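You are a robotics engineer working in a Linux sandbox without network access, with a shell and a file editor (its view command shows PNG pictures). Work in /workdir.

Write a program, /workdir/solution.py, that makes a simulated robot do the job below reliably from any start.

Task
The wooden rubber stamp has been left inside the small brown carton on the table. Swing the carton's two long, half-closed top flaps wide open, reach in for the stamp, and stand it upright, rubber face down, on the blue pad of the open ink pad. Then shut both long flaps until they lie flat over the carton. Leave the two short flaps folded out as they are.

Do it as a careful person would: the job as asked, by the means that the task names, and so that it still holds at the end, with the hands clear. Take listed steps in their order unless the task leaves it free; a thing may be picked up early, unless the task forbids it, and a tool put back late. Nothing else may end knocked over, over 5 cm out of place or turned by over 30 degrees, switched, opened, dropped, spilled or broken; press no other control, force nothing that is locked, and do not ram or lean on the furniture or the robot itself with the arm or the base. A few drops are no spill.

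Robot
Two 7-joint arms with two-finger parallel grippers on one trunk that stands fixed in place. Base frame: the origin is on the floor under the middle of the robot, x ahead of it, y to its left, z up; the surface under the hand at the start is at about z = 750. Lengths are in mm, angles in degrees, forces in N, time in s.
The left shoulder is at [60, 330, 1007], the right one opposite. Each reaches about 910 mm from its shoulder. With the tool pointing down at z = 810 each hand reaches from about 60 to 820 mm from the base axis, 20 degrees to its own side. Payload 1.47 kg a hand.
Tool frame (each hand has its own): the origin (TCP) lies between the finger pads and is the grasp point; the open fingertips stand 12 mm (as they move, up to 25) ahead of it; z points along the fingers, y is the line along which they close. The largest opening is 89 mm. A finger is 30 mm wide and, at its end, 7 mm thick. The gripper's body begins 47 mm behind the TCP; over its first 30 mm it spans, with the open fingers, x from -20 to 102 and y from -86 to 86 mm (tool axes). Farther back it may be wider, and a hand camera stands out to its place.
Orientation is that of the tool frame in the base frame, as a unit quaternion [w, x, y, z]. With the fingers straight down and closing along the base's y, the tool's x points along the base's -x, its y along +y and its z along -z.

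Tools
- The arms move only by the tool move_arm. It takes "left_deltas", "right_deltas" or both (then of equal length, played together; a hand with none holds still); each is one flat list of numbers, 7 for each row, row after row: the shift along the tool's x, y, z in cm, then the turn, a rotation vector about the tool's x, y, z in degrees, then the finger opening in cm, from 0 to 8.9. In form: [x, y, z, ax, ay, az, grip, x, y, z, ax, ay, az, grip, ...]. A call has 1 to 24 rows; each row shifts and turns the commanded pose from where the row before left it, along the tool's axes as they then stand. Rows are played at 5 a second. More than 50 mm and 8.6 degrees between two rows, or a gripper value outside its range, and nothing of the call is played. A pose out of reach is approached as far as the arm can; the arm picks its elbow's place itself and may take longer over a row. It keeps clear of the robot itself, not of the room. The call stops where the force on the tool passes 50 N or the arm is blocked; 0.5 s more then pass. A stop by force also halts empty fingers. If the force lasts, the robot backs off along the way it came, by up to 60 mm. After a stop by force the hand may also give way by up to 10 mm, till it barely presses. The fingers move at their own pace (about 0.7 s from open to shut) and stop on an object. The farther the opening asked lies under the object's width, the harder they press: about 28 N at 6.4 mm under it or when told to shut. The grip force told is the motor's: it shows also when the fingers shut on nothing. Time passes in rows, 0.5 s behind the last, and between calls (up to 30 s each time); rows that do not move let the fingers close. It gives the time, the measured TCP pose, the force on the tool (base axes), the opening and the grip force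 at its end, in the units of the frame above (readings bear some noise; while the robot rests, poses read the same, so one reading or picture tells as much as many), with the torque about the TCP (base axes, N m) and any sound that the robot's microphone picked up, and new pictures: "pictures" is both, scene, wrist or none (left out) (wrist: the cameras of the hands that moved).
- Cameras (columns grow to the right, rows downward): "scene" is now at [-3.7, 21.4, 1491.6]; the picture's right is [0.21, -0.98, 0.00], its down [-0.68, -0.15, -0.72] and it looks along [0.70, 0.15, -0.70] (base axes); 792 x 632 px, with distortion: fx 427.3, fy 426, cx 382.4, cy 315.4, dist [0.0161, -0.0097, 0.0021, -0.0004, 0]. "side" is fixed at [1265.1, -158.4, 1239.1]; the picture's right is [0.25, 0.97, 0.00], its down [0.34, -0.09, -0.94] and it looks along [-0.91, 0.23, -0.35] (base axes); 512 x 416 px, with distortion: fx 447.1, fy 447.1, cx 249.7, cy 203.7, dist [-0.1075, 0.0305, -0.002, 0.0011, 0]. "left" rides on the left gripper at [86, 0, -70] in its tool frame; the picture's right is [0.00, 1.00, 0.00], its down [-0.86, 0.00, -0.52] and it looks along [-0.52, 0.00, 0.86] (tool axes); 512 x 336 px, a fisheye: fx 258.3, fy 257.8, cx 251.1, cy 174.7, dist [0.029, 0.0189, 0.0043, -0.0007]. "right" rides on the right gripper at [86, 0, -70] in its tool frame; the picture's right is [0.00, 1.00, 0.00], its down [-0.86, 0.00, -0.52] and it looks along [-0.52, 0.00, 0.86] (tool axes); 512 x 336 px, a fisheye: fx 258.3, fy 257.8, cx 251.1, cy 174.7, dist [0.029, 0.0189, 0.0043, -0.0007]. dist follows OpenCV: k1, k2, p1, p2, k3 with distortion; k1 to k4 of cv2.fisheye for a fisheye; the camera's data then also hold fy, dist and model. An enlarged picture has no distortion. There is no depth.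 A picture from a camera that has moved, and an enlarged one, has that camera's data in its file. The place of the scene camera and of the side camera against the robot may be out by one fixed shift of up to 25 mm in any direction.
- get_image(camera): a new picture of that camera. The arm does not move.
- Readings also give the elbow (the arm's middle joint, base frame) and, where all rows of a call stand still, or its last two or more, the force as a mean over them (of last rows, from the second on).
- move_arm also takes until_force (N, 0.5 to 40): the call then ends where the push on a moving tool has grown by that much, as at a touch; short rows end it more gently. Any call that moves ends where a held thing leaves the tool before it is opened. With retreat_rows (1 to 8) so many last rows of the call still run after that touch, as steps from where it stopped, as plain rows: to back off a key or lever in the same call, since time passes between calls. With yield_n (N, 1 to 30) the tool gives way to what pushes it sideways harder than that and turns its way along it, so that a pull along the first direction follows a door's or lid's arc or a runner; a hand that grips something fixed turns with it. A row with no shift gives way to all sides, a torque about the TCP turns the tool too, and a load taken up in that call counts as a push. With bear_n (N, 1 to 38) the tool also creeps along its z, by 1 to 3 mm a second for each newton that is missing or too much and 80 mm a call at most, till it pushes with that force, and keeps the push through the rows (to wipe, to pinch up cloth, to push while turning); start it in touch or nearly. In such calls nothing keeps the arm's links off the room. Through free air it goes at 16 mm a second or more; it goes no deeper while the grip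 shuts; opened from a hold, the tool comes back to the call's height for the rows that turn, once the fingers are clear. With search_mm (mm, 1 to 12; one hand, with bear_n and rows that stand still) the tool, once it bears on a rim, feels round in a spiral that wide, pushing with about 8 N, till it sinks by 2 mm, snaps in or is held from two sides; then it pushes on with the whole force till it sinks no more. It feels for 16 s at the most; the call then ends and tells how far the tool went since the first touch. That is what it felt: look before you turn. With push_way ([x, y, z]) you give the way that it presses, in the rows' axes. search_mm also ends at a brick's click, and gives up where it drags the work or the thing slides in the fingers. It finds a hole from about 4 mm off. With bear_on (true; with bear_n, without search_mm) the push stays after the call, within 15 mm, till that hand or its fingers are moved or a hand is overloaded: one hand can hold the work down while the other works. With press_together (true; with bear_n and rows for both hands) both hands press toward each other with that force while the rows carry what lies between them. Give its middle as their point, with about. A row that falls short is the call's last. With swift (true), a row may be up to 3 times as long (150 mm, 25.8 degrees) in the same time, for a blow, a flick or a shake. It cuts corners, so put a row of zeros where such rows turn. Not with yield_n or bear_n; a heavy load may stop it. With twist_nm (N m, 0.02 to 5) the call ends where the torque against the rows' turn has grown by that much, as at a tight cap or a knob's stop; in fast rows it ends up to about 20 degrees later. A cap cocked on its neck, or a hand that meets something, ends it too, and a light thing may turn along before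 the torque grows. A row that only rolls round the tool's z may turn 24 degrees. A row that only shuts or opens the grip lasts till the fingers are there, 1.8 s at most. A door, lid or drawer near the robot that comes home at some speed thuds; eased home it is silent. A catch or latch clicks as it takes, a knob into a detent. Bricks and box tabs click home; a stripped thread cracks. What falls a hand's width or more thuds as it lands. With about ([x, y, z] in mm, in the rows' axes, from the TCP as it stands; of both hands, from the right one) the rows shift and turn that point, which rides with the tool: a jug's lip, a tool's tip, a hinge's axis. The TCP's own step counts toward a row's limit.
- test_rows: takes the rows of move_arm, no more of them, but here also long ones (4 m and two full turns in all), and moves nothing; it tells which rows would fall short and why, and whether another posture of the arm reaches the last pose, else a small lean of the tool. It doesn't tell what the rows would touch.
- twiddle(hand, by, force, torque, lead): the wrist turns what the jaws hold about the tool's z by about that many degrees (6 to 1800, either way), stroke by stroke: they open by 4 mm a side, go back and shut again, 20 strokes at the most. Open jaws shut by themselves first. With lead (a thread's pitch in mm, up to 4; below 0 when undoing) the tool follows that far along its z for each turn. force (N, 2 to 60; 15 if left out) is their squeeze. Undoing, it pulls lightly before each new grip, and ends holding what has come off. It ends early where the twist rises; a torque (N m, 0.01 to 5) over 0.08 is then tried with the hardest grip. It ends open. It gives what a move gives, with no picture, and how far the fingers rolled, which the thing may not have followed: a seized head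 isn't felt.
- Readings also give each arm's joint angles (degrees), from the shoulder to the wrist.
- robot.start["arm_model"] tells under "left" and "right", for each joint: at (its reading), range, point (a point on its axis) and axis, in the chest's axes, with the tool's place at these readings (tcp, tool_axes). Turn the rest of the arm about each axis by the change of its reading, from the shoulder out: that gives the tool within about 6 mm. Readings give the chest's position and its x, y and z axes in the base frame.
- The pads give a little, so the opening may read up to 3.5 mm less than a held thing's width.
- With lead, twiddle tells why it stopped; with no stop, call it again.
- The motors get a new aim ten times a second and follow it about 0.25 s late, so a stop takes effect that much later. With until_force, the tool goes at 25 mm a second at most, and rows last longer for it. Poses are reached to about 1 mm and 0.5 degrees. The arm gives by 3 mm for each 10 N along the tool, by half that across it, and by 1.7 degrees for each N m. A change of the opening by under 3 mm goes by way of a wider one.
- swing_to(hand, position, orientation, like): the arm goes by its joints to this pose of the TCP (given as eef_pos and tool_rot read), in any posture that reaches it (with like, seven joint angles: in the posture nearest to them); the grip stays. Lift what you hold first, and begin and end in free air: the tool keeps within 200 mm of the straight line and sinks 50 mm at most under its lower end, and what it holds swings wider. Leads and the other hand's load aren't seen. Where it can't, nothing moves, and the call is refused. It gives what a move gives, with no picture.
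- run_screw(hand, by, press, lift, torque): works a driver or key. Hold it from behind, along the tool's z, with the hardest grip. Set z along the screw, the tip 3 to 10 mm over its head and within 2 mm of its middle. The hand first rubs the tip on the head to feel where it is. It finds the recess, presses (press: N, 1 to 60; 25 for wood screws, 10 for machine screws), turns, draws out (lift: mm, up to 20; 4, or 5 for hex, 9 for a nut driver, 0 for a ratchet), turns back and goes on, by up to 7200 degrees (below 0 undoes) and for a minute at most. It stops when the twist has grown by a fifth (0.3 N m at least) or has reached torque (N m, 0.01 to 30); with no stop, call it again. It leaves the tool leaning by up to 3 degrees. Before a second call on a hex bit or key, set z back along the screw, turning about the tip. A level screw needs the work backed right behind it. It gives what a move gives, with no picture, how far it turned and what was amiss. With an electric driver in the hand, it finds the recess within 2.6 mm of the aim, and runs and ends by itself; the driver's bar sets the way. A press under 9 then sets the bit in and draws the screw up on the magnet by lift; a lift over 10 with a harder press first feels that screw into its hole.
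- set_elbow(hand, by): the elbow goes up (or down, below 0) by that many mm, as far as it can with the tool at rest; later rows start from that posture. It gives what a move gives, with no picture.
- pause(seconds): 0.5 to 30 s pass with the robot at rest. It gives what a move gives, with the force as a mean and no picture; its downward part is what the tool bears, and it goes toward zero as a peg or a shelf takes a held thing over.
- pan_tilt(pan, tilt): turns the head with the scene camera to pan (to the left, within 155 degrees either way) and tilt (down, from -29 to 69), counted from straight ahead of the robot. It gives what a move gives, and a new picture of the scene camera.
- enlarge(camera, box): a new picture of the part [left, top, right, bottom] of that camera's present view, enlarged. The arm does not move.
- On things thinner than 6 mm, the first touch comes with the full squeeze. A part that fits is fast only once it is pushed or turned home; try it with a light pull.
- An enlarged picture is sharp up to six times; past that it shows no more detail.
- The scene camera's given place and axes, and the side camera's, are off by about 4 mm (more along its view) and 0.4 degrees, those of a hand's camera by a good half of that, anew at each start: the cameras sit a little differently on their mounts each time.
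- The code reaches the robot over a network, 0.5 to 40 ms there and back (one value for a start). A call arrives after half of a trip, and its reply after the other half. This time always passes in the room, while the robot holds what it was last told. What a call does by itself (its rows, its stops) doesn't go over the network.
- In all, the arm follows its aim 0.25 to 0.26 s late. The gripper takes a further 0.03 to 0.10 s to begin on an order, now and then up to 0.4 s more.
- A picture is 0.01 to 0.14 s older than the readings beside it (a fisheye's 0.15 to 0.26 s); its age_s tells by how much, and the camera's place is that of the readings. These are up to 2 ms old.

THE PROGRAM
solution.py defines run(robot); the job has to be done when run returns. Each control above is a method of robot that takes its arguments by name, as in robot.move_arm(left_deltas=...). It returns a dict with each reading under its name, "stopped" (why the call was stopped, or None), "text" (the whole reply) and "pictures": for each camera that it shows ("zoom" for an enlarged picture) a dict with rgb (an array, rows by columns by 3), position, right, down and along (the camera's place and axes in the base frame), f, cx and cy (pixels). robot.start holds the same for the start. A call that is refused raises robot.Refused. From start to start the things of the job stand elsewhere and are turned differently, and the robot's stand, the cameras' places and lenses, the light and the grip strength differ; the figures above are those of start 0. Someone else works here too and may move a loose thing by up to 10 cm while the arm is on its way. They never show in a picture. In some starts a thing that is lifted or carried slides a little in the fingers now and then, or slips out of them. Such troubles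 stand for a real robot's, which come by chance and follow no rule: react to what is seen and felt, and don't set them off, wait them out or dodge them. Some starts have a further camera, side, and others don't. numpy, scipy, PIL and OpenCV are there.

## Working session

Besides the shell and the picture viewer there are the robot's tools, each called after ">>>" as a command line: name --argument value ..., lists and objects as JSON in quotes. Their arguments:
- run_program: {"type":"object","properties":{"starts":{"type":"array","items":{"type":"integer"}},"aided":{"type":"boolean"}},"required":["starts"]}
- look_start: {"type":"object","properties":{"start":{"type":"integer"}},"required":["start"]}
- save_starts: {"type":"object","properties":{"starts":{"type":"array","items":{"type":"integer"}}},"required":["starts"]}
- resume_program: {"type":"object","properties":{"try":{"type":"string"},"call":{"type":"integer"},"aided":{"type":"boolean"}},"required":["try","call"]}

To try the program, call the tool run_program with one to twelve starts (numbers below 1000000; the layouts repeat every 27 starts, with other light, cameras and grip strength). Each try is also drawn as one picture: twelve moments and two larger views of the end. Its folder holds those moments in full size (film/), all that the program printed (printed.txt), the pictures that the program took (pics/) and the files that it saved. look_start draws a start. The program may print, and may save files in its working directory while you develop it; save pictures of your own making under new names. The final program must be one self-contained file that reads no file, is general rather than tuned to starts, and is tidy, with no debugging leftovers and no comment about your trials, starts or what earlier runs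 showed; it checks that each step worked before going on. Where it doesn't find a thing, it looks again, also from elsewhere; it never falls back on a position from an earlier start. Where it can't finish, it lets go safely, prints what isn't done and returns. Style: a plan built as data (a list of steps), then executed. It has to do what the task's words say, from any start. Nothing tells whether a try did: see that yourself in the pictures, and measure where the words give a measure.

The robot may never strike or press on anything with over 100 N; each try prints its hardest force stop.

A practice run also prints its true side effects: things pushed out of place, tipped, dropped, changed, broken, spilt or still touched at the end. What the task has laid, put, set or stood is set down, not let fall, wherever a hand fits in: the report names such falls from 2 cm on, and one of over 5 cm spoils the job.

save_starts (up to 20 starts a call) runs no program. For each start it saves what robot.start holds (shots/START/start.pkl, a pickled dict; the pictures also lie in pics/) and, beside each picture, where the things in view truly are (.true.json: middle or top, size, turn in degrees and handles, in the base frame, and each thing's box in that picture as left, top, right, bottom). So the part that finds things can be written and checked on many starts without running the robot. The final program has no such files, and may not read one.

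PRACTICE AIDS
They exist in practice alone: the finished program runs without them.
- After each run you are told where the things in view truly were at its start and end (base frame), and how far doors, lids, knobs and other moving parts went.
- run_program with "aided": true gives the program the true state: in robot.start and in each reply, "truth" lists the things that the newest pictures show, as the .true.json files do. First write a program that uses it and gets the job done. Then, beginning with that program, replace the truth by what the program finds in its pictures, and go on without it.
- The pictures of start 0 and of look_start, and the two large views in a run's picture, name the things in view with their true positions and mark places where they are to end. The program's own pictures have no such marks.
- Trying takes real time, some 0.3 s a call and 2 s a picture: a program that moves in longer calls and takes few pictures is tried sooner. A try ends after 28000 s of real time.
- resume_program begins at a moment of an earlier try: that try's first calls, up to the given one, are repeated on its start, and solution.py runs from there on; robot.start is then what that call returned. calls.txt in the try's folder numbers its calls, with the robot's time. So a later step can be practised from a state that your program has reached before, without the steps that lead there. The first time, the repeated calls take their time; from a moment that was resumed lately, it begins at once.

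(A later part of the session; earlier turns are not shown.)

>>> run_program --starts '[300012,837016]' --aided true

```text
start 300012: the program ran to its end; ended at 311 s after 195 calls; force stops 0; side effects: none; picture: runs/034_start300012/film.png
truly, at the start (base frame, mm): small carton front flap middle [650.0, -149.0, 911.0], turned to 42.0 degrees (shut 0.0, open 170.0); small carton back flap middle [650.0, -31.0, 911.0], turned to 42.0 degrees (shut 0.0, open 170.0); rubber stamp middle [650.0, -90.0, 790.0], turned -90.0 degrees; ink pad top [633.0, 96.0, 764.0], turned -85.0 degrees; small carton left flap middle [485.0, -90.0, 880.0], turned to 170.0 degrees (shut 0.0, open 170.0); wire nippers middle [420.0, 235.0, 754.0], turned -94.0 degrees; blue nipper grip middle [454.0, 230.0, 754.0], turned to 22.0 degrees (shut 22.0, open 0.0); wire offcut middle [388.0, 295.0, 754.0], turned -80.0 degrees; notebook middle [453.0, 457.0, 903.0], turned -87.0 degrees; notebook middle [448.0, 455.0, 896.0], turned -86.0 degrees; top blue notebook cover middle [456.0, 463.0, 912.0], turned to -0.0 degrees (shut 0.0, open 178.0); notebook middle [456.0, 461.0, 909.0], turned -86.0 degrees; notebook middle [451.0, 450.0, 890.0], turned -86.0 degrees; notebook middle [451.0, 448.0, 883.0], turned -85.0 degrees; notebook middle [452.0, 445.0, 877.0], turned -85.0 degrees; notebook middle [453.0, 444.0, 870.0], turned -86.0 degrees
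truly, at the end (base frame, mm): small carton front flap middle [650.0, -136.0, 882.0], turned to -0.0 degrees (shut 0.0, open 170.0); small carton back flap middle [650.0, -44.0, 882.0], turned to -0.0 degrees (shut 0.0, open 170.0); rubber stamp middle [628.0, 97.0, 800.0], turned 96.0 degrees; ink pad top [633.0, 97.0, 764.0], turned -85.0 degrees; small carton left flap middle [485.0, -89.0, 880.0], turned to 170.0 degrees (shut 0.0, open 170.0); ink pad middle [669.0, 100.0, 758.0], turned -85.0 degrees; small carton middle [650.0, -90.0, 815.0], turned 0.0 degrees; blue nipper grip middle [454.0, 230.0, 754.0], turned to 22.0 degrees (shut 22.0, open 0.0); small carton right flap middle [815.0, -91.0, 880.0], turned to 170.0 degrees (shut 0.0, open 170.0); wire nippers middle [420.0, 235.0, 754.0], turned -94.0 degrees; wire nippers middle [707.0, -355.0, 754.0], turned 180.0 degrees; notebook middle [456.0, 461.0, 909.0], turned -86.0 degrees; notebook middle [451.0, 450.0, 890.0], turned -86.0 degrees; notebook middle [453.0, 457.0, 903.0], turned -87.0 degrees; top blue notebook cover middle [456.0, 463.0, 912.0], turned to -0.0 degrees (shut 0.0, open 178.0); notebook middle [452.0, 445.0, 877.0], turned -85.0 degrees
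truly, parts that move: small carton front flap turns from 0 (shut) to 170 (open) degrees: 42 at the start, -0 to 166.2 on the way, -0 at the end; small carton back flap turns from 0 (shut) to 170 (open) degrees: 42 at the start, -0 to 165.5 on the way, -0 at the end; small carton left flap turns from 0 (shut) to 170 (open) degrees: 170 at the start, 170 to 170 on the way, 170 at the end; blue nipper grip turns from 22 (shut) to 0 (open) degrees: 22 at the start, 22 to 22 on the way, 22 at the end; top blue notebook cover turns from 0 (shut) to 178 (open) degrees: -0 at the start, -0 to -0 on the way, -0 at the end; small carton right flap turns from 0 (shut) to 170 (open) degrees: 170 at the start, 170 to 170 on the way, 170 at the end; red nipper grip turns from 22 (shut) to 0 (open) degrees: 22 at the start, 22 to 22 on the way, 22 at the end; top pink notebook cover turns from 0 (shut) to 178 (open) degrees: -0 at the start, -0 to -0 on the way, -0 at the end
Done.

start 837016: the program ran to its end; ended at 277 s after 169 calls; force stops 0; side effects: none; picture: runs/034_start837016/film.png
truly, at the start (base frame, mm): small carton front flap middle [650.0, -149.0, 911.0], turned to 42.0 degrees (shut 0.0, open 170.0); small carton back flap middle [650.0, -31.0, 911.0], turned to 42.0 degrees (shut 0.0, open 170.0); rubber stamp middle [650.0, -90.0, 790.0], turned -90.0 degrees; ink pad top [585.0, 77.0, 764.0], turned -19.0 degrees; small carton left flap middle [485.0, -90.0, 880.0], turned to 170.0 degrees (shut 0.0, open 170.0); wire nippers middle [420.0, 235.0, 754.0], turned -94.0 degrees; top blue notebook cover middle [456.0, 463.0, 912.0], turned to -0.0 degrees (shut 0.0, open 178.0); notebook middle [456.0, 461.0, 909.0], turned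 -86.0 degrees; notebook middle [453.0, 457.0, 903.0], turned -87.0 degrees; notebook middle [448.0, 455.0, 896.0], turned -86.0 degrees; notebook middle [451.0, 450.0, 890.0], turned -86.0 degrees; blue nipper grip middle [453.0, 230.0, 754.0], turned to 22.0 degrees (shut 22.0, open 0.0); notebook middle [451.0, 448.0, 883.0], turned -85.0 degrees; notebook middle [452.0, 445.0, 877.0], turned -85.0 degrees; notebook middle [453.0, 444.0, 870.0], turned -86.0 degrees; notebook middle [450.0, 440.0, 864.0], turned -86.0 degrees
truly, at the end (base frame, mm): small carton front flap middle [650.0, -136.0, 882.0], turned to -0.0 degrees (shut 0.0, open 170.0); small carton back flap middle [650.0, -44.0, 882.0], turned to -0.0 degrees (shut 0.0, open 170.0); rubber stamp middle [588.0, 80.0, 800.0], turned -27.0 degrees; ink pad top [585.0, 77.0, 764.0], turned -19.0 degrees; small carton left flap middle [485.0, -90.0, 880.0], turned to 170.0 degrees (shut 0.0, open 170.0); ink pad middle [597.0, 111.0, 758.0], turned -19.0 degrees; small carton middle [650.0, -90.0, 815.0], turned 0.0 degrees; blue nipper grip middle [453.0, 230.0, 754.0], turned to 22.0 degrees (shut 22.0, open 0.0); wire nippers middle [420.0, 235.0, 754.0], turned -94.0 degrees; small carton right flap middle [815.0, -91.0, 880.0], turned to 170.0 degrees (shut 0.0, open 170.0); wire nippers middle [707.0, -355.0, 754.0], turned 180.0 degrees; notebook middle [451.0, 450.0, 890.0], turned -86.0 degrees; red nipper grip middle [704.0, -389.0, 754.0], turned to 22.0 degrees (shut 22.0, open 0.0); notebook middle [452.0, 445.0, 877.0], turned -85.0 degrees; notebook middle [453.0, 457.0, 903.0], turned -87.0 degrees; notebook middle [456.0, 461.0, 909.0], turned -86.0 degrees
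truly, parts that move: small carton front flap turns from 0 (shut) to 170 (open) degrees: 42 at the start, -0 to 165.8 on the way, -0 at the end; small carton back flap turns from 0 (shut) to 170 (open) degrees: 42 at the start, -0 to 166.5 on the way, -0 at the end; small carton left flap turns from 0 (shut) to 170 (open) degrees: 170 at the start, 170 to 170 on the way, 170 at the end; top blue notebook cover turns from 0 (shut) to 178 (open) degrees: -0 at the start, -0 to -0 on the way, -0 at the end; blue nipper grip turns from 22 (shut) to 0 (open) degrees: 22 at the start, 22 to 22 on the way, 22 at the end; small carton right flap turns from 0 (shut) to 170 (open) degrees: 170 at the start, 170 to 170 on the way, 170 at the end; red nipper grip turns from 22 (shut) to 0 (open) degrees: 22 at the start, 22 to 22 on the way, 22 at the end; top pink notebook cover turns from 0 (shut) to 178 (open) degrees: -0 at the start, -0 to -0 on the way, -0 at the end
Done.
```

```bash
cd /workdir; for s in 300012 837016; do echo == $s; sed -n '/== stand the stamp/,/== shut/p' runs/034_start$s/log.txt | cut -c1-190; done
```

```text
== 300012
== stand the stamp on the ink pad
  56 76s move_ r [ 552 -341 1098] h2 t32 w88.6 g0 F0.6 J [  5 -20  -9 127  12  42  -9] e1300 
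  58 78s move_ l [620 -73 965] h-30 t31 w88.8 g0 F0.6 J [ 18  25  21  98 -24  29  22] e1249 
  find_stamp 7 err [-0.2  1.8  0. ] [0.  0.  0.4] q0.38 2.8s
  61 100s move_ l [647 -88 966] h0 t30 w88.8 g0 F0.7 J [ 35  34   7  78 -31  48  58] e1218 
  62 101s move_ l [647 -88 966] h0 t30 w47.6 g0 F0.5 J [ 35  34   7  78 -31  48  58] e1218 
  fit_carton 8 err (array([ 2.3,  0.2, -0.2,  2.5, -0.1]), array([650. , -90. ,   0. , 165.5, 166.1]))  0.9s
  track_stamp 9 err [-0.9  0.3  0. ] [0.  0.  0.6]  0.3s
  66 108s move_ l [647 -89 860] h0 t30 w47.6 g0 F0.6 J [ 37  42   3  83 -36  36  65] e1189 
  track_stamp 10 err [-0.4  1.1  0. ] [ 0.   0.  -0.2]  0.3s
  68 111s move_ l [646 -88 815] h0 t29 w47.6 g0 F1.4 J [ 36  46   3  83 -40  33  69] e1171  knob[0.8 2.2 6.5] ax[ 49.   0. -87.] tilt 0
  69 112s move_ l [646 -87 816] h0 t29 w30.6 g21 F1.6 J [ 36  46   3  84 -40  33  69] e1171  knob[ 0.3 -0.3  6.6] ax[ 49.  -5. -87.] tilt 1
  70 115s move_ l [647 -90 965] h0 t30 w30.6 g21 F1.0 J [ 35  35   8  78 -32  48  58] e1214  knob[ 0.3 -0.1  6. ] ax[ 50.  -0. -86.] tilt 1
  72 118s move_ l [587 224 964] h-43 t29 w30.6 g21 F1.0 J [ -9   0  16 126  32  34 -60] e1301  knob[-0.1  0.1  5.8] ax[ 46. -11. -88.] tilt 6
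  73 122s move_ l [590 223 863] h-44 t29 w30.6 g21 F0.4 J [ -8  12  18 130  43  19 -74] e1285  knob[0.2 0.  6.5] ax[ 49.  -7. -87.] tilt 6
  fit_held_stamp 11 err [ 1.4  2.6 -1.4] [-3.8  4.5 -0.9]  0.7s
  75 125s move_ l [586 227 828] h-43 t33 w30.6 g21 F1.1 J [-14  17  26 131  61  13 -92] e1272  knob[-0.  -0.   5.6] ax[ 46. -10. -88.] tilt 8
  76 127s move_ l [588 224 814] h-43 t33 w30.6 g21 F0.6 J [-15  19  27 130  63  12 -95] e1269 stopped in row 8 (left hand): the force on the tool changed by as much as was asked; the c knob[
  77 128s move_ l [588 224 814] h-43 t33 w52.0 g0 F0.4 J [-15  19  27 130  63  12 -95] e1269  knob[-0.3  6.4  9.7] ax[ 55.   1. -84.] tilt 0
  78 131s move_ l [588 223 965] h-43 t29 w52.0 g0 F0.5 J [ -8   0  15 126  32  33 -60] e1304 
  80 133s move_ l [558 239 966] h-30 t31 w52.0 g0 F0.5 J [ -8  -8  16 137  32  25 -47] e1305 
  81 134s move_ l [558 239 966] h-30 t31 w88.6 g0 F1.1 J [ -8  -8  16 137  32  25 -47] e1305 
  find_stamp 12 err [  -1.7 -103.6   36. ] [  47.6 -103.5   32.4] q0.22 2.5s
  84 139s move_ l [630 197 964] h-29 t6 w88.6 g0 F0.6 J [ -4  19  20  96  -5  60 -14] e1268 
  find_stamp 13 err [ 45.8 -80.   14. ] [  0.    0.  -40.1] q0.21 2.5s
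  87 143s move_ r [ 554 -245 1097] h2 t32 w88.6 g0 F1.2 J [  6 -19   2 128   8  39   6] e1300 
  89 146s move_ l [ 556   62 1097] h-2 t32 w88.6 g0 F0.4 J [  2  -7  27 116  -6  39  36] e1303 
  fit_carton 14 err (array([ 2. , -0.8,  0.1,  2.5, -0.2]), array([650. , -89. ,   0. , 165.5, 166.2]))  0.8s
  93 149s move_ l [ 503  302 1098] h0 t31 w88.6 g0 F0.8 J [ -1 -30   4 135   1  43   3] e1285 
  95 151s move_ r [ 501 -300 1095] h0 t30 w88.6 g0 F0.6 J [  2 -30   2 136  -2  43   5] e1286 
  99 153s move_ l [551 213 958] h0 t31 w88.6 g0 F1.1 J [ -7  -9  21 140 -14  18  28] e1304 
  find_stamp 15 err [-18.8 -20.1  36. ] [   0.3 -111.5    0.2] q0.21 2.3s
  102 157s move_ l [630 211 952] h0 t6 w88.6 g0 F0.4 J [-5 19 20 98 -9 58 18] e1268 
  find_stamp 16 err [0.1 0.3 0. ] [0.  0.  0.1] q0.36 2.3s
  fit_pad 17 err [-0.5  0.2  0. ] [0.  0.  0.5]  0.2s
  105 165s move_ l [584 216 962] h35 t40 w88.6 g0 F0.7 J [  7   2  15 125 -54  43  95] e1298 
  106 166s move_ l [585 216 962] h35 t40 w47.6 g0 F0.9 J [  7   2  15 125 -54  43  95] e1298 
  track_stamp 18 err [-0.4 -0.6  0. ] [ 0.   0.  -0.4]  0.2s
  108 171s move_ l [583 213 854] h36 t39 w47.6 g0 F0.8 J [  9  14  13 126 -71  38 115] e1280 
  track_stamp 19 err [-0.8  0.3  0. ] [ 0.   0.  -0.6]  0.3s
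  110 174s move_ l [582 216 812] h35 t40 w47.6 g0 F1.5 J [  7  20  14 126 -79  37 122] e1261  knob[-0.5  2.4  7. ] ax[ 64.  -0. -77.] tilt 0
  111 176s move_ l [582 215 812] h35 t40 w30.9 g21 F1.0 J [  7  20  14 126 -79  37 122] e1263  knob[-0.3 -0.5  6.1] ax[ 63.  -7. -77.] tilt 3
  112 178s move_ l [584 214 960] h36 t40 w30.9 g21 F0.9 J [  6   2  17 124 -54  44  96] e1303  knob[-0.7 -0.5  6.4] ax[ 63.  -7. -77.] tilt 3
  114 183s move_ l [641 209 919] h-93 t40 w30.5 g21 F0.2 J [ -31   34   37   94   24   62 -104] e1224  knob[-1.4  0.1  6.7] ax[ 64. -10. -76.] tilt 7
  115 189s move_ l [638 151 852] h-93 t40 w30.5 g21 F1.0 J [ -25   39   37   98   24   50 -104] e1206  knob[-0.8 -0.5  6.5] ax[ 63. -16. -76.] tilt 7
  fit_held_stamp 20 err [ 6.1  0.1 -0.7] [-8.5 -0.1 -0. ]  0.6s
  fit_pad 21 err [2.  3.6 0. ] [0. 0. 1.]  0.2s
  117 192s move_ l [635 102 842] h-93 t40 w30.5 g21 F0.6 J [ -20   41   38   98   24   45 -102] e1201  knob[-0.7 -0.6  6.1] ax[ 60. -16. -78.] tilt 7
  118 194s move_ l [635 101 827] h-93 t41 w30.5 g21 F1.1 J [ -20   43   38   98   24   43 -103] e1190 stopped in row 7 (left hand): the force on the tool changed by as much as was asked; the
  119 196s move_ l [635 101 827] h-93 t41 w51.7 g0 F0.8 J [ -20   43   38   98   24   43 -103] e1190  knob[-1.   6.9  8.1] ax[ 66.  -1. -75.] tilt 0
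  120 198s move_ l [640 211 920] h-93 t39 w51.7 g0 F0.5 J [ -31   33   37   95   24   61 -104] e1230 
  122 202s move_ l [569 134 969] h-30 t42 w51.7 g0 F0.5 J [-26  -4  52 136  58   7 -59] e1301 
  123 203s move_ l [570 134 969] h-30 t42 w89.0 g0 F0.5 J [-26  -4  52 136  58   7 -59] e1301 
  find_stamp 22 err [-0.7  1.4  0. ] [ 0.   0.  -0.1] q0.35 2.7s
  126 207s move_ l [563 135 968] h-29 t43 w89.0 g0 F0.6 J [-25  -5  51 137  62   6 -62] e1301 
  find_stamp 23 err [-1.1  1.2  0. ] [ 0.   0.  -1.2] q0.41 2.8s
  fit_pad 24 err [-0.5 -0.6  0. ] [0.  0.  0.8]  0.2s
== shut both long flaps
== 837016
== stand the stamp on the ink pad
  56 75s move_ r [ 554 -342 1097] h2 t32 w88.8 g0 F0.6 J [  7 -20 -11 127  11  42  -8] e1296 
  58 77s move_ l [619 -70 966] h-29 t31 w89.0 g0 F0.8 J [ 18  25  21  98 -24  29  22] e1248 
  find_stamp 7 err [1.4 0.7 0. ] [0.  0.  0.4] q0.40 2.9s
  61 100s move_ l [645 -91 966] h0 t30 w89.0 g0 F0.9 J [ 35  35   7  77 -32  48  58] e1217 
  62 101s move_ l [645 -91 964] h0 t30 w47.9 g0 F1.1 J [ 35  35   7  78 -32  48  58] e1217 
  fit_carton 8 err (array([-0.4,  3. ,  0.2, -2.4,  2.2]), array([650. , -90. ,   0. , 166.4, 165.8]))  0.7s
  track_stamp 9 err [0.  0.9 0. ] [0.  0.  0.6]  0.3s
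  66 107s move_ l [649 -89 860] h0 t30 w47.9 g0 F0.9 J [ 35  42   6  83 -38  37  66] e1189 
  track_stamp 10 err [0.1 0.7 0. ] [ 0.   0.  -0.3]  0.3s
  68 110s move_ l [647 -88 815] h0 t30 w47.9 g0 F0.6 J [ 36  46   3  83 -40  33  69] e1171  knob[0.2 1.5 5.4] ax[ 50.  -0. -87.] tilt 0
  69 111s move_ l [647 -89 815] h0 t30 w30.4 g26 F1.0 J [ 36  46   3  83 -40  33  69] e1171  knob[0.1 0.4 5.6] ax[ 50.  -0. -87.] tilt 1
  70 114s move_ l [647 -88 963] h0 t29 w30.4 g26 F1.2 J [ 34  35   8  78 -32  48  58] e1215  knob[0.1 0.4 5.1] ax[ 49.   0. -87.] tilt 1
  72 117s move_ l [586 258 966] h45 t29 w30.4 g26 F0.4 J [ 22   3  -5 120 -36  48  84] e1294  knob[ 0.8 -0.4  4.8] ax[ 50.  -7. -86.] tilt 1
  73 122s move_ l [590 258 857] h45 t29 w30.4 g26 F1.0 J [ 21  14  -7 124 -45  34  96] e1276  knob[0.9 0.1 5.6] ax[ 53.  -3. -85.] tilt 1
  fit_held_stamp 11 err [-1.   2.5  1.6] [ 1.4  3.1 -0.9]  0.7s
  75 124s move_ l [587 257 825] h46 t30 w30.4 g26 F1.3 J [ 22  18  -9 125 -50  31 103] e1270  knob[1.1 0.  5.4] ax[ 54.  -2. -84.] tilt 2
  76 126s move_ l [588 258 812] h46 t30 w30.4 g26 F0.5 J [ 23  20 -10 125 -52  29 106] e1265 stopped in row 7 (left hand): the force on the tool changed by as much as was asked; the c knob[ 
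  77 128s move_ l [587 258 812] h46 t30 w52.2 g0 F0.5 J [ 23  19 -10 125 -52  29 106] e1264  knob[-0.   2.6  6.6] ax[ 51.   2. -86.] tilt 0
  78 130s move_ l [588 258 966] h45 t29 w52.2 g0 F1.2 J [ 21   3  -5 120 -36  48  84] e1297 
  80 133s move_ l [554 261 965] h0 t31 w52.2 g0 F0.4 J [ 23 -11 -15 141 -21  20  25] e1302 
  81 134s move_ l [554 261 965] h0 t31 w88.7 g0 F0.3 J [ 23 -11 -15 141 -21  20  25] e1302 
  find_stamp 12 err [-0.  1.  0.] [0. 0. 1.] q0.46 1.7s
  fit_pad 13 err [2.  1.8 0. ] [0.  0.  0.1]  0.2s
  84 142s move_ l [593 263 960] h-161 t45 w88.7 g0 F0.5 J [  6  33 -20  81  45  99  47] e1227 
  85 144s move_ l [593 263 960] h-161 t45 w48.0 g0 F0.3 J [  6  33 -20  81  45  99  47] e1227 
  track_stamp 14 err [-0.4  0.1  0. ] [0.  0.  0.4]  0.3s
  87 149s move_ l [594 263 855] h-30 t45 w48.0 g0 F1.0 J [  7  40 -20  87  48  90  38] e1202 
  track_stamp 15 err [-0.3 -0.1  0. ] [ 0.   0.  -0.2]  0.3s
  89 152s move_ l [590 264 808] h-40 t45 w48.0 g0 F0.3 J [  6  43 -19  89  49  85  35] e1186  knob[-1.4  2.3  4.6] ax[-71.   0. -71.] tilt 0
  90 153s move_ l [591 264 808] h-40 t45 w30.3 g26 F1.0 J [  6  43 -19  89  49  85  35] e1185  knob[-1.8 -0.1  3.9] ax[-67.  -2. -74.] tilt 1
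  91 156s move_ l [593 263 961] h94 t44 w30.3 g25 F1.3 J [  5  32 -20  81  45  99  47] e1228  knob[-1.5  0.4  4.1] ax[-72.  -5. -70.] tilt 5
  93 157s move_ l [597 192 918] h-103 t45 w30.3 g26 F0.8 J [ 16  26 -22 100  55  78  54] e1250  knob[-1.   0.4  3.9] ax[-68.  -6. -73.] tilt 5
  94 163s move_ l [592 133 846] h32 t44 w30.3 g25 F0.8 J [ 20  31 -17 104  61  66  51] e1232  knob[-0.9  0.3  4.4] ax[-71.  -5. -70.] tilt 5
  fit_held_stamp 16 err [ 2.8 -1.8  0.2] [-0.2 -1.6 -1. ]  0.7s
  fit_pad 17 err [-0.9 -1.6  0. ] [0.  0.  1.1]  0.2s
  96 167s move_ l [585  84 839] h166 t44 w30.3 g26 F1.1 J [ 23  32 -14 103  62  64  58] e1228  knob[-0.6  0.2  4.5] ax[-70. -11. -71.] tilt 3
  97 169s move_ l [586  84 824] h168 t44 w30.3 g26 F0.6 J [ 23  34 -14 102  62  63  57] e1219 stopped in row 8 (left hand): the force on the tool changed by as much as was asked; the c knob[
  98 170s move_ l [586  84 824] h168 t44 w51.5 g0 F1.1 J [ 23  34 -14 102  62  63  57] e1219  knob[-0.3  3.   5.3] ax[-70.  -7. -71.] tilt 0
  99 173s move_ l [600 191 918] h54 t44 w51.5 g0 F1.0 J [ 14  26 -18 100  54  76  55] e1250 
  101 176s move_ l [609 118 976] h60 t5 w51.5 g0 F1.1 J [ 41  24 -22  86   3  71  80] e1254 
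  102 177s move_ l [609 118 976] h60 t5 w88.6 g0 F0.8 J [ 41  24 -22  86   3  71  80] e1254 
  find_stamp 18 err [-1.3  1.3  0. ] [ 0.   0.  -1.1] q0.41 3.0s
  fit_pad 19 err [-2.   1.9  0. ] [0.  0.  0.2]  0.2s
== shut both long flaps
```

```bash
cd /workdir; python3 dev/t_carry.py; grep -l "slipped\|left the tool\|slid in" runs/*/printed.txt | sed 's/runs.//; s/.printed.txt//' | tr '\n' ' '
```

```text
017_start1 tool 30 post 0 k0 [0.1 0.3 6.6] k None dur 2 dist 147 turn 0 move_ z964
017_start9 tool 30 post 0 k0 [-1.4  0.5  5.3] k None dur 2 dist 142 turn 0 move_ z957
020_start9 tool 21 post 89 k0 [-2.8 -0.3 16.8] k [-3.2  0.3 16.9] dur 10 dist 476 turn 0 move_ z935
023_start14 tool 38 post 88 k0 [19.3  0.3  6.3] k None dur 2 dist 96 turn 0 move_ z880
030_start13 tool 38 post 89 k0 [ 6.9 -0.3 16.8] k None dur 2 dist 113 turn 0 move_ z896
030_start9 tool 18 post 89 k0 [ 6.2  0.7 15.3] k None dur 3 dist 145 turn 0 move_ z874
030_start9 tool 18 post 89 k0 [ 6.  -0.2 17.8] k [ 6.4 -0.  17.5] dur 6 dist 194 turn 2 move_ z956
030_start9 tool 4 post 111 k0 [ 2.   0.2 20.5] k None dur 2 dist 100 turn 0 move_ z886
030_start9 tool 42 post 111 k0 [13.7  0.1 12.7] k None dur 2 dist 114 turn 0 move_ z898
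030_start9 tool 68 post 111 k0 [-10.6   0.8  12.4] k None dur 2 dist 92 turn 0 move_ z871
030_start9 tool 68 post 111 k0 [-11.3   0.1  10.1] k None dur 2 dist 107 turn 0 move_ z886
030_start9 tool 39 post 89 k0 [10.5 -0.2 13.7] k None dur 3 dist 143 turn 0 move_ z926
031_start10 tool 59 post 89 k0 [-9.2  0.2 10.9] k [-10.4   0.1   8.3] dur 161 dist 8617 turn 26 move_ z1095
031_start3 tool 44 post 89 k0 [-7.  -0.1 12. ] k None dur 2 dist 97 turn 0 move_ z877
031_start9 tool 49 post 0 k0 [0.  0.3 6.4] k [-1.4  0.6  6.4] dur 10 dist 587 turn 5 swing z1161
032_start36 tool 50 post 0 k0 [1.6 0.1 7.6] k [ 2.2 -0.1  8. ] dur 5 dist 368 turn 0 move_ z1092
upright t<35 99 lost 2 secs 1358 turn>8 0 slide>2.5 1
upright t>35 12 lost 2 secs 226 turn>8 1 slide>2.5 0
lying t<35 42 lost 4 secs 942 turn>8 4 slide>2.5 0
lying t>35 25 lost 8 secs 735 turn>8 3 slide>2.5 1
014_start15555 017_start1 017_start9 018_start9 020_start9 023_start14 025_start169257 030_start13 030_start9 031_start10 031_start3 031_start9 032_start36 033_start300012 033_start837016 
```

```bash
cd /workdir; cat dev/src/2_vision.py
```

```text
# ---------------------------------------------------------------------------------------------
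# Vision: colours tell roughly where a thing is, and its edges tell exactly

# Each colour's hue, how far it may stray from that, and its least strength.
COLOURS = {"cloth": (5, 27, 0.22), "brown": (-60, 28, 0.22), "blue": (122, 38, 0.28)}
WORK_AREA = ((250.0, 1000.0), (-700.0, 700.0))
# How like a stamp something must look to be worth a second look, and to need none.
LIKELY, CERTAIN = 0.23, 0.35


def edge_strokes(boxes, spacing):
    """Short strokes along the edges of boxes; each two rows are the ends of one stroke."""
    strokes = []
    for shape, axis in product(boxes, range(3)):
        count = int(2 * np.linalg.norm(shape[:3, axis]) / spacing)
        ends = [(2 * (k + end) / count - 1, a, b)
                for a, b, k, end in product((-1, 1), (-1, 1), range(count), (0.45, 0.55))]
        strokes.append(carry(shape, np.roll(np.reshape(ends, (-1, 3)), axis, 1)))
    return np.concatenate(strokes)


def in_sight(eye, points, boxes):
    """Which points (..., n, 3) are not hidden from the eye by the boxes (..., m, 4, 4)."""
    into = np.linalg.inv(boxes).astype(np.float32)
    rays = np.swapaxes(points - eye, -1, -2).astype(np.float32)
    pace = 1 / (into[..., :3, :3] @ rays[..., None, :, :] + 1e-7)
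    middle = -(into @ np.float32([*eye, 1]))[..., :3, None] * pace
    enter, leave = (middle - np.abs(pace)).max(-2), (middle + np.abs(pace)).min(-2)
    inside = leave.clip(0, 1) - enter.clip(0, 1)
    return inside.max(-2, initial=0) * np.linalg.norm(rays, axis=-2) < 1.0


def lattice(xs, ys, step):
    """The points of a grid in the plane z = 0, as an array of columns, rows and coordinates."""
    x, y = np.meshgrid(np.arange(xs[0], xs[1] + 1e-6, step), np.arange(ys[0], ys[1] + 1e-6, step),
                       indexing="ij")
    return np.stack([x, y, np.zeros_like(x)], -1)


def square_round(middle, reach):
    """The limits in x and in y of the square within reach of a point."""
    return np.add.outer(middle, (-reach, reach))


def climb(score, values, steps):
    """Tries all steps up and down from the values, and goes on while the score rises."""
    moves = grid(*[(0, -step, step) if step else (0,) for step in steps])
    for _ in range(8):
        best = score(values + moves).argmax()
        if best == 0:
            break
        values = values + moves[best]
    return values


def peaks(scores, count, spacing):
    """The indices of the highest local maxima of a map."""
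    tops = np.argwhere((scores == ndimage.maximum_filter(scores, 2 * spacing + 1)) & (scores > 0))
    return [tuple(top) for top in tops[np.argsort(-scores[tuple(tops.T)])[:count]]]


class View:
    """A picture with its camera, and with the boxes that stand in the foreground."""

    def __init__(self, picture, foreground):
        self.picture, self.foreground, self.edge_maps = picture, foreground, {}
        self.size = np.array(picture["rgb"].shape[1::-1])
        self.pose = shift(*picture["position"])
        self.pose[:3, :3] = np.column_stack([picture[axis] for axis in ("right", "down", "along")])
        self.eye = place_of(self.pose)

    def past(self, boxes):
        """The same view with more boxes in the foreground."""
        return View(self.picture, np.concatenate([self.foreground, boxes]))

    def project(self, points):
        """The pixels of points; far outside the picture for those that the lens can't show."""
        x, y, z = np.moveaxis((points - self.eye) @ self.pose[:3, :3], -1, 0)
        lens = self.picture
        aside = np.sqrt(x * x + y * y) + 1e-9
        if lens.get("model") == "fisheye":
            angle = np.arctan2(aside, z)
            bent = angle * np.polyval([*lens["dist"][::-1], 1], angle ** 2) / aside
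            a, b, shown = x * bent, y * bent, angle < 1.4
        else:
            a, b, shown = x / z.clip(1e-3), y / z.clip(1e-3), aside < 1.8 * z
            if "dist" in lens:
                k1, k2, p1, p2, k3 = lens["dist"]
                square = (a * a + b * b).clip(0, 4)
                bent = np.polyval([k3, k2, k1, 1], square) + 2 * (p1 * b + p2 * a)
                a, b = a * bent + p2 * square, b * bent + p1 * square
        pixels = np.stack([lens["f"] * a + lens["cx"],
                           lens.get("fy", lens["f"]) * b + lens["cy"]], -1)
        return np.where(shown[..., None], pixels, -1e4)

    def scale_at(self, point):
        """The pixels for each mm of a thing at that point."""
        return self.picture["f"] / np.linalg.norm(point - self.eye)

    @staticmethod
    def sample(image, pixels):
        """The image's values at the pixels, and zero outside it."""
        flat = pixels.reshape(-1, 2).astype(np.float32)
        block = np.resize(flat, (len(flat) // 1000 + 1, 1000, 2))
        values = cv2.remap(image, block, None, cv2.INTER_LINEAR)
        return values.reshape(-1, *image.shape[2:])[:len(flat)].reshape(
            pixels.shape[:-1] + image.shape[2:])

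    @cached_property
    def unhidden(self):
        """A mask of the picture without its border and its foreground."""
        mask = np.zeros(self.size[::-1], np.float32)
        mask[3:-3, 3:-3] = 1
        skin = grid(*[np.linspace(-1, 1, 7)] * 3)
        for part in self.foreground:
            pixels = self.project(carry(part, skin))
            pixels = pixels[pixels[:, 0] > -1e4]
            holds_eye = np.abs(carry(np.linalg.inv(part), self.eye[None])).max() < 1.2
            if len(pixels) > 2 and not holds_eye:
                cv2.fillConvexPoly(mask, cv2.convexHull(pixels.round().astype(np.int32)), 0)
        return mask

    def shades(self, blur, floor):
        """The brightness, redness and blueness of each pixel, as logarithms."""
        smooth = cv2.GaussianBlur(self.picture["rgb"].astype(np.float32), (0, 0), blur)
        red, green, blue = np.moveaxis(np.log(smooth + floor), -1, 0)
        return np.stack([(red + green + blue) / 3, red - green, blue - green], -1)

    @cached_property
    def masks(self):
        """For each colour a mask of the pixels that have it."""
        shades = self.shades(1.0, 4)
        hue, strength = heading_of(shades[..., 1:]), np.linalg.norm(shades[..., 1:], axis=-1)
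        masks = {name: (np.abs(wrap(hue - middle)) < stray) & (strength > least)
                 for name, (middle, stray, least) in COLOURS.items()}
        masks["dark"] = shades[..., 0] < np.median(shades[..., 0][self.unhidden > 0]) - 0.55
        masks["lit cloth"] = ndimage.grey_opening(masks["cloth"] & ~masks["dark"], 3)
        return {name: self.unhidden * mask for name, mask in masks.items()}

    def shows(self, colour, points):
        """For each point, 1 where the picture has that colour there and else 0."""
        return self.sample(self.masks[colour], self.project(points))

    def edges(self, blur):
        """For each pixel the squared slopes of the shades, in units of the picture's grain."""
        blur = round(2 ** (round(2 * np.log2(max(blur, 0.8))) / 2), 2)
        if blur not in self.edge_maps:
            weighted = self.shades(blur, 12) * np.float32([1, 0.8, 0.8])
            down, right = np.gradient(weighted, axis=(0, 1))
            tensor = np.stack([right * right, right * down, down * down], -1).sum(-2)
            grain = np.median((tensor[..., 0] + tensor[..., 2])[self.unhidden > 0])
            self.edge_maps[blur] = np.dstack([tensor / (6 * grain + 1e-9), self.unhidden])
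        return self.edge_maps[blur]

    def support(self, strokes, blur):
        """For each stroke how well an edge runs along it (0 to 1), and whether it can be seen."""
        pixels = self.project(strokes)
        first, second = pixels[..., ::2, :], pixels[..., 1::2, :]
        u, v = np.moveaxis(unit(second - first), -1, 0)
        edges = self.edges(blur * self.scale_at(strokes.reshape(-1, 3).mean(0)))
        xx, xy, yy, seen = np.moveaxis(self.sample(edges, (first + second) / 2), -1, 0)
        along = (xx * u * u + 2 * xy * u * v + yy * v * v).clip(0)
        strength = (np.sqrt((xx + yy - along).clip(0)) - 1.5 * np.sqrt(along)).clip(0)
        return strength / (strength + 1), seen


class Model:
    """A thing whose outline can be laid over pictures for any values of its free quantities."""

    def boxes(self, values):
        """The boxes with which the thing hides parts of itself."""
        raise NotImplementedError

    def strokes(self, values, eye):
        """The strokes along the thing's outline, as seen from the eye."""
        raise NotImplementedError

    def visible(self, view, values, screens):
        """Which strokes neither the thing itself nor the screens hide."""
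        points = self.strokes(values, view.eye)[..., ::2, :]
        boxes = self.boxes(values)
        screens = np.broadcast_to(screens, boxes.shape[:-3] + screens.shape)
        return in_sight(view.eye, points, np.concatenate([boxes, screens], -3))

    def evidence(self, views, values, blur, screens=NO_BOXES, visible=None):
        """The summed support of all strokes that can be seen, and their number."""
        total = count = 0.0
        for k, view in enumerate(views):
            support, seen = view.support(self.strokes(values, view.eye), blur)
            seen = seen * (visible[k] if visible else self.visible(view, values, screens))
            total, count = total + (support * seen).sum(-1), count + seen.sum(-1)
        return total, count

    def quality(self, views, values, blur, screens=NO_BOXES):
        """The mean support of the strokes that can be seen."""
        total, count = self.evidence(views, values, blur, screens)
        return total / (count + 5)

    def refine(self, views, values, steps, blurs, screens=NO_BOXES, leeway=np.inf):
        """Fits the values to ever finer edges; the steps are those for a blur of 1 mm.

        A value that strays from zero by its leeway costs as much as one stroke can earn.
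        """
        for blur in blurs:
            visible = [self.visible(view, values, screens) for view in views]

            def score(trials):
                total, count = self.evidence(views, trials, blur, visible=visible)
                return total - 0.15 * count - ((trials / leeway) ** 2).sum(-1)

            for share in (1.0, 0.4):
                values = climb(score, values, np.array(steps) * blur * share)
        return values


class CartonModel(Model):
    """The values are those of a Carton."""
    BODY, FLAP = edge_strokes(CARTON_BODY, 16), edge_strokes([LONG_FLAP], 12)

    def boxes(self, values):
        return carton_boxes(values)

    def strokes(self, values, eye):
        frame, *flaps = carton_frames(values)
        return np.concatenate([carry(frame, self.BODY), *(carry(f, self.FLAP) for f in flaps)], -2)


def scan_flap(views, carton, flap):
    """The angle at which a flap's rim lies on edges, and neither cloth nor hollow shows in it."""
    angles = np.arange(0, FLAP_LIMIT + 1)
    frames = carton.flap_frame(flap, angles)
    strokes = CartonModel.FLAP.reshape(-1, 2, 3)
    rim = strokes[(strokes[:, 0, 1] < -8) & (np.abs(strokes[:, 0, 2]) < 1)].reshape(-1, 3)
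    face = carry(frames, lattice((-100, 100), (-78, -18), 20).reshape(-1, 3) + CARD * UP)
    screens = np.delete(carton.boxes, FLAP_INDEX[flap], 0)
    scores = np.zeros(len(angles))
    for view in views:
        support, seen = view.support(carry(frames, np.array([[rim], [rim + CARD * UP]])), 1.1)
        seen = seen[0] * in_sight(view.eye, carry(frames, rim[::2] + CARD / 2 * UP), screens)
        outside = ((view.eye - place_of(frames)) * frames[:, :3, 2]).sum(-1, keepdims=True) > 0
        amiss = view.shows("cloth", face) + outside * view.shows("dark", face)
        scores += (((support.max(0) - 0.35) * seen).sum(-1)
                   - (amiss * in_sight(view.eye, face, screens)).sum(-1) / 2)
    return float(angles[scores.argmax()])


def spot_carton(views, carton, reach):
    """Roughly where, within reach of its last place, a carton with such flaps is."""
    def cardness(points):
        card, cloth = (sum(view.shows(colour, points) for view in views)
                       for colour in ("brown", "cloth"))
        return (card - cloth) / np.maximum(card + cloth, 1)

    step, levels = 10.0, TABLE + np.array([10.0, 65.0, 125.0])
    ground = lattice(*square_round((carton.x, carton.y), reach + 250), step)
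    maps = [cardness(ground + level * UP).astype(np.float32) for level in levels]
    patch = lattice((-250, 250), (-250, 250), step)
    outward = -np.cos(np.radians([carton.left, carton.right]))
    left, right = CARTON_WIDTH / 2 + FLAP_DEPTH * outward.clip(0)
    found = []
    for yaw in np.arange(-45, 46, 7.5) + carton.yaw:
        u, v, _ = np.moveaxis(carry(spin("z", -yaw), patch), -1, 0)
        along, across = np.abs(u) < CARTON_LENGTH / 2, np.abs(v) < CARTON_WIDTH / 2
        top = (across & (np.abs(u) < CARTON_LENGTH / 2 + SHORT_FLAP_DEPTH)
               | along & (-right < v) & (v < left))
        scores = 0
        for shape, level in zip((along & across, along & across, top), maps):
            rim = ndimage.binary_dilation(shape, iterations=4) & ~shape
            template = (shape / shape.sum() - 0.5 * rim / rim.sum()).astype(np.float32)
            scores = scores + cv2.matchTemplate(level, template, cv2.TM_CCORR) / len(levels)
        cell = np.unravel_index(scores.argmax(), scores.shape)
        x, y = np.array(cell) * step - reach + (carton.x, carton.y)
        found.append((scores.max(), replace(carton, x=x, y=y, yaw=yaw)))
    score, carton = max(found, key=itemgetter(0))
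    return carton if score > 0.5 else None


def fit_carton(views, carton, flaps):
    """The carton's exact place and the angles of the given flaps, or None if it isn't seen."""
    model, steps = CartonModel(), (1, 1, 0.4, 0, 0)

    def with_flaps(values):
        fitted = Carton(*values)
        for flap in flaps:
            fitted = fitted.with_angle(flap, scan_flap(views, fitted, flap))
        return fitted

    spotted = spot_carton(views, carton, 130)
    if spotted is None:
        return None
    leads = np.array([model.refine(views, lead.values, steps, (8, 4, 2))
                      for lead in (carton, spotted)])
    carton = with_flaps(leads[model.quality(views, leads, 2).argmax()])
    carton = with_flaps(model.refine(views, carton.values, steps, (2, 1.2)))
    return carton if model.quality(views, carton.values, 1.5) > 0.2 else None


class PadModel(Model):
    """The values are a shift and a turn on the table, from a pose."""
    STROKES = np.concatenate([edge_strokes([box(*np.outer(PAD_HALF, (-1, 1)), (0, 0))], 6),
                              edge_strokes([PAD_CASE], 8)])
    AREA = lattice((-68, 68), (-50, 50), 4).reshape(-1, 3)
    BEYOND = (np.abs(AREA[:, :2]) - PAD_HALF).max(1)

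    def __init__(self, pad):
        self.pad = pad

    def pose(self, values):
        x, y, yaw = np.moveaxis(values, -1, 0)
        return self.pad @ shift(x, y, 0) @ spin("z", yaw)

    def boxes(self, values):
        return self.pose(values)[..., None, :, :] @ PAD_CASE

    def strokes(self, values, eye):
        return carry(self.pose(values), self.STROKES)

    def likeness(self, view, values):
        """How much a place looks like a blue rectangle of the pad's size with a dark rim."""
        pixels = view.project(carry(self.pose(values), self.AREA))
        seen, blue, dark = (view.sample(mask, pixels)
                            for mask in (view.unhidden, view.masks["blue"], view.masks["dark"]))

        def share(mask, zone):
            return mask[..., zone].sum(-1) / (seen[..., zone].sum(-1) + 0.1 * zone.sum())

        return (share(blue, self.BEYOND < -2) - 2 * share(blue, self.BEYOND > 6)
                + 0.3 * share(dark * (1 - blue), np.abs(self.BEYOND - 3) < 2.5))


def spot_blobs(view, colour, area, level, size):
    """The middles of the most distinct patches of a colour and a size, at a level over an area."""
    step = 4.0
    ground = lattice(*area, step) + level * UP
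    mask = view.shows(colour, ground).astype(np.float32)
    blobs = (ndimage.gaussian_filter(mask, 0.25 * size / step, mode="constant")
             - ndimage.gaussian_filter(mask, 0.7 * size / step, mode="constant"))
    return [ground[cell] for cell in peaks(blobs, 5, 8) if blobs[cell] > 0.1]


def spot_pad(views, area):
    """Roughly the pose of the ink pad in the area, or None if nothing there looks like it."""
    found = []
    for view in views:
        for middle in spot_blobs(view, "blue", area, PAD_TOP, 72):
            model = PadModel(shift(*middle))
            score = partial(model.likeness, view)
            trials = grid([0], [0], range(0, 180, 30))
            for values in trials[np.argsort(-score(trials))[:2]]:
                for steps in ((8, 8, 12), (3, 3, 4)):
                    values = climb(score, values, steps)
                found.append((score(values), model.pose(values)))
    likeness, pad = max(found, key=itemgetter(0), default=(0, None))
    return pad if likeness > 0.6 else None


def fit_pad(view, pad):
    """The exact pose of the ink pad where it is thought to be, or None if it isn't seen there."""
    def score(trials):
        return model.likeness(view, trials) - ((trials / leeway) ** 2).sum(-1) / 50

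    model, leeway = PadModel(pad), np.array([6.0, 6.0, 8.0])
    values = climb(score, np.zeros(3), (2, 2, 3))
    values = model.refine([view], values, (1, 1, 1.5), (1.5, 0.8), leeway=leeway)
    return model.pose(values) if model.likeness(view, values) > 0.65 else None


def handle_radius(height):
    """The radius of the largest ball in the stamp's handle at this height."""
    return np.maximum(KNOB_RADIUS - KNOB_TAPER * (KNOB_HEIGHT - height), NECK_RADIUS)


def handle_outline(stamps, eye):
    """Strokes along the outline that the handle shows: round the knob, then down both flanks."""
    knobs, axis = knob_of(stamps)[..., None, :], stamps[..., None, :3, 2]
    ray = unit(knobs - eye)
    aside = np.cross(ray, axis) + 1e-6
    shoulder = np.arccos((-KNOB_TAPER / np.linalg.norm(aside, axis=-1)).clip(-1))
    round_knob = (np.arange(-15, 15).repeat(2) + np.tile((0.4, 0.6), 30)) / 15
    flank = np.tile(np.add.outer((53, 49, 45, 41, 37, 30, 26, 22), (0.5, -0.5)).ravel(), 2)
    heights = np.append(np.full(60, KNOB_HEIGHT), flank)
    angles = (np.append(round_knob, np.repeat((1, -1), 16))
              * np.where(heights > NECK_HEIGHT, shoulder, np.pi / 2))[..., None]
    spokes = np.cross(unit(aside), ray) * np.cos(angles) + unit(aside) * np.sin(angles)
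    centres = knobs + axis * (heights - KNOB_HEIGHT)[:, None]
    return centres + spokes * handle_radius(heights)[:, None]


class StampModel(Model):
    """The values are a shift of the knob and turns about it, in the given axes, from a pose."""
    STROKES = edge_strokes([STAMP_BLOCK], 4.5)
    BALLS = np.array([KNOB_HEIGHT, 46, 37, 29, 22])

    def __init__(self, stamp, axes=np.eye(4)):
        self.axes = moved(axes, knob_of(stamp) - place_of(axes))
        self.local = np.linalg.inv(self.axes) @ stamp

    def pose(self, values):
        x, y, z, roll, pitch, yaw = np.moveaxis(values, -1, 0)
        return (self.axes @ shift(x, y, z) @ spin("x", roll) @ spin("y", pitch) @ spin("z", yaw)
                @ self.local)

    def boxes(self, values):
        return self.pose(values)[..., None, :, :] @ STAMP_BOXES[:2]

    def strokes(self, values, eye):
        pose = self.pose(values)
        return np.concatenate([carry(pose, self.STROKES), handle_outline(pose, eye)], -2)

    def visible(self, view, values, screens):
        points = self.strokes(values, view.eye)[..., ::2, :]
        centres = carry(self.pose(values), np.outer(self.BALLS, UP))
        balls = centres[..., None, :, :] - points[..., None, :]
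        back = unit(view.eye - points)[..., None, :]
        miss = balls - back * (balls * back).sum(-1, keepdims=True).clip(0)
        past_handle = (np.linalg.norm(miss, axis=-1) > handle_radius(self.BALLS) - 0.8).all(-1)
        return super().visible(view, values, screens) & past_handle

    def likeness(self, view, values, blur, screens):
        """How distinct the outlines of block and handle both are from what lies beside them."""
        strokes = self.strokes(values, view.eye)
        across = unit(np.cross(strokes[1::2] - strokes[::2], strokes[::2] - view.eye)).repeat(2, 0)
        support, seen = view.support(strokes + np.multiply.outer((0, -4, -3, 3, 4), across), blur)
        seen = seen[0] * self.visible(view, values, screens)
        distinct = support[0] - 0.7 * support[1:].mean(0)
        parts = np.split(np.array([distinct * seen, seen]), [len(self.STROKES) // 2], 1)
        return np.sqrt(np.prod([max(part.sum(), 0) / (shown.sum() + 15) for part, shown in parts]))

    def settle(self, view, trials, blurs, screens, lean=0):
        """The likeness and the pose of the best trial, fitted on its ground or also leaning."""
        values = trials[self.quality([view], trials, 1.25 * blurs[0], screens).argmax()]
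        values = self.refine([view], values, (1, 1, 0, lean, lean, 2), blurs, screens)
        return self.likeness(view, values, 0.75 * blurs[-1], screens), self.pose(values)


def roundness(view, knobs):
    """How well a knob's round outline shows at each place, but for the gap of its neck."""
    angles = np.radians(np.arange(0, 360, 10).repeat(2) + np.tile((-1, 1), 36))
    ray = unit(knobs - view.eye)[..., None, :]
    first = unit(np.cross(ray, (0.3, 0.9, 0.3)))
    spokes = first * np.cos(angles)[:, None] + np.cross(ray, first) * np.sin(angles)[:, None]
    support, seen = view.support(knobs[..., None, :] + KNOB_RADIUS * spokes, 1.1)
    return ndimage.uniform_filter1d(support * seen, 24, mode="wrap").max(-1)


def find_stamp(view, near, reach, grounds, screens):
    """The likeness and the pose of what looks most like a resting stamp within reach of a point.

    The grounds are the rectangles (frame, half sizes) on which it may rest, pad and table first.
    """
    turns, found = grid(*[[0]] * 5, range(0, 360, 8)), []
    for (frame, half), posture in chain(product(grounds, POSTURES), zip(grounds, PROPPED)):
        middle = carry(np.linalg.inv(frame), near[None])[0, :2]
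        area = np.clip(square_round(middle, reach).T, -half, half).T
        places = carry(frame, lattice(*area, 2.5) + knob_of(posture)[2] * UP)
        possible = in_sight(view.eye, places, screens) & (np.ptp(area, axis=1) > 0).all()
        possible &= view.sample(view.unhidden - view.masks["cloth"], view.project(places)) > 0.5
        for cover, size in grounds:
            if 0 < cover[2, 3] - frame[2, 3] < 30:
                possible &= ~within(cover, places, size)
        if not possible.any():
            continue
        scores = np.zeros(possible.shape)
        scores[possible] = roundness(view, places[possible])
        for cell in peaks(scores, 5, 3):
            stamp = frame @ posture
            model = StampModel(moved(stamp, places[cell] - knob_of(stamp)), frame)
            found.append((*model.settle(view, turns, (1.2,), screens), frame))
    found.sort(key=itemgetter(0), reverse=True)
    fits = []
    for (_, stamp, frame), (lean, handicap) in product(found[:6], ((0, 0), (2, 0.06))):
        likeness, pose = StampModel(stamp, frame).settle(view, turns[:1], (0.9, 0.6), screens, lean)
        fits.append((likeness - handicap, pose))
    return max(fits, key=itemgetter(0), default=(0, None))


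def track_stamp(view, stamp, screens):
    """The exact pose of a stamp that rests at about this pose, maybe a little aslant, or None."""
    shifts = range(-8, 9, 2)
    for tilts in ([0], (-5, 0, 5)):
        trials = grid(shifts, shifts, [0], tilts, tilts, (-6, 0, 6))
        likeness, pose = StampModel(stamp).settle(view, trials, (0.9, 0.6), screens)
        if likeness > LIKELY:
            return pose
    return None


def fit_held_stamp(views, stamp, tool, screens):
    """The stamp's pose between the fingers, where it may have slid and turned, or None."""
    model = StampModel(stamp, tool)
    values = model.refine(views, np.zeros(6), (1, 0.5, 1, 1.5, 1.5, 1.5), (2.5, 1.4, 0.7),
                          screens, leeway=np.array([4, 5, 4, 3, 5, 4]))
    centred = values * (1, 0, 1, 1, 1, 1)
    return model.pose(centred) if model.quality(views, values, 0.7, screens) > 0.25 else None


class HeightMap:
    """How high the other things on the table are at most; all is high until it has been seen."""
    STEP = 10.0
    LEVELS = TABLE + np.arange(0, 230, 10)
    GROUND = lattice(*WORK_AREA, STEP)

    def __init__(self):
        self.tops = np.full(self.GROUND.shape[:2], self.LEVELS[-1])
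        self.bare = np.zeros(self.tops.shape, bool)

    def carve(self, views, carton, pad):
        """Counts as free all space through which the cloth shows in one of the views."""
        space = self.GROUND[:, :, None] + self.LEVELS[:, None] * UP
        free = np.max([view.shows("lit cloth", space) for view in views], 0) > 0.5
        free[..., -1] = True
        tops = self.LEVELS[free.argmax(-1)]
        self.bare = free[..., 0]
        table = np.zeros(tops.shape, np.uint8)
        cells = np.argwhere(ndimage.binary_opening(self.bare, iterations=2))[:, ::-1]
        cv2.fillConvexPoly(table, cv2.convexHull(cells.astype(np.int32)), 1)
        modelled = (within(carton.frame, self.GROUND, CARTON_HALF + (120, 50))
                    | within(pad, self.GROUND, PAD_HALF + (30, 100)) & (tops < TABLE + 120))
        tall = (table > 0) & ~modelled & (tops > TABLE + 45)
        self.tops = ndimage.grey_dilation(ndimage.grey_opening(np.where(tall, tops, TABLE), 3), 5)

    def at(self, points):
        """The heights under the points."""
        rows, columns = (np.rint((points[..., axis].clip(low, high) - low) / self.STEP).astype(int)
                         for axis, (low, high) in enumerate(WORK_AREA))
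        return self.tops[rows, columns]

    def free_spots(self, carton, pad):
        """Bare places with room all round: by the pad, in front, and on the carton's far side."""
        def distance_from(cells):
            return ndimage.distance_transform_edt(~cells) * self.STEP

        tall = (self.tops > TABLE) | within(carton.frame, self.GROUND, CARTON_HALF + FLAP_DEPTH)
        taken = ~self.bare | within(pad, self.GROUND, PAD_HALF + (20, 90))
        free = (distance_from(taken) >= 45) & (distance_from(tall) >= 50)
        free &= within(shift(580, 0, 0), self.GROUND, (200, 520))
        places, cramped = self.GROUND[free][:, :2], (140 - distance_from(tall)[free]).clip(0)
        aims = [(580, pad[1, 3]), (400, 0), (520, 2 * carton.y - pad[1, 3])] if free.any() else []
        return [places[(cramped + np.linalg.norm(places - aim, axis=-1) / 2).argmin()]
                for aim in aims]
```

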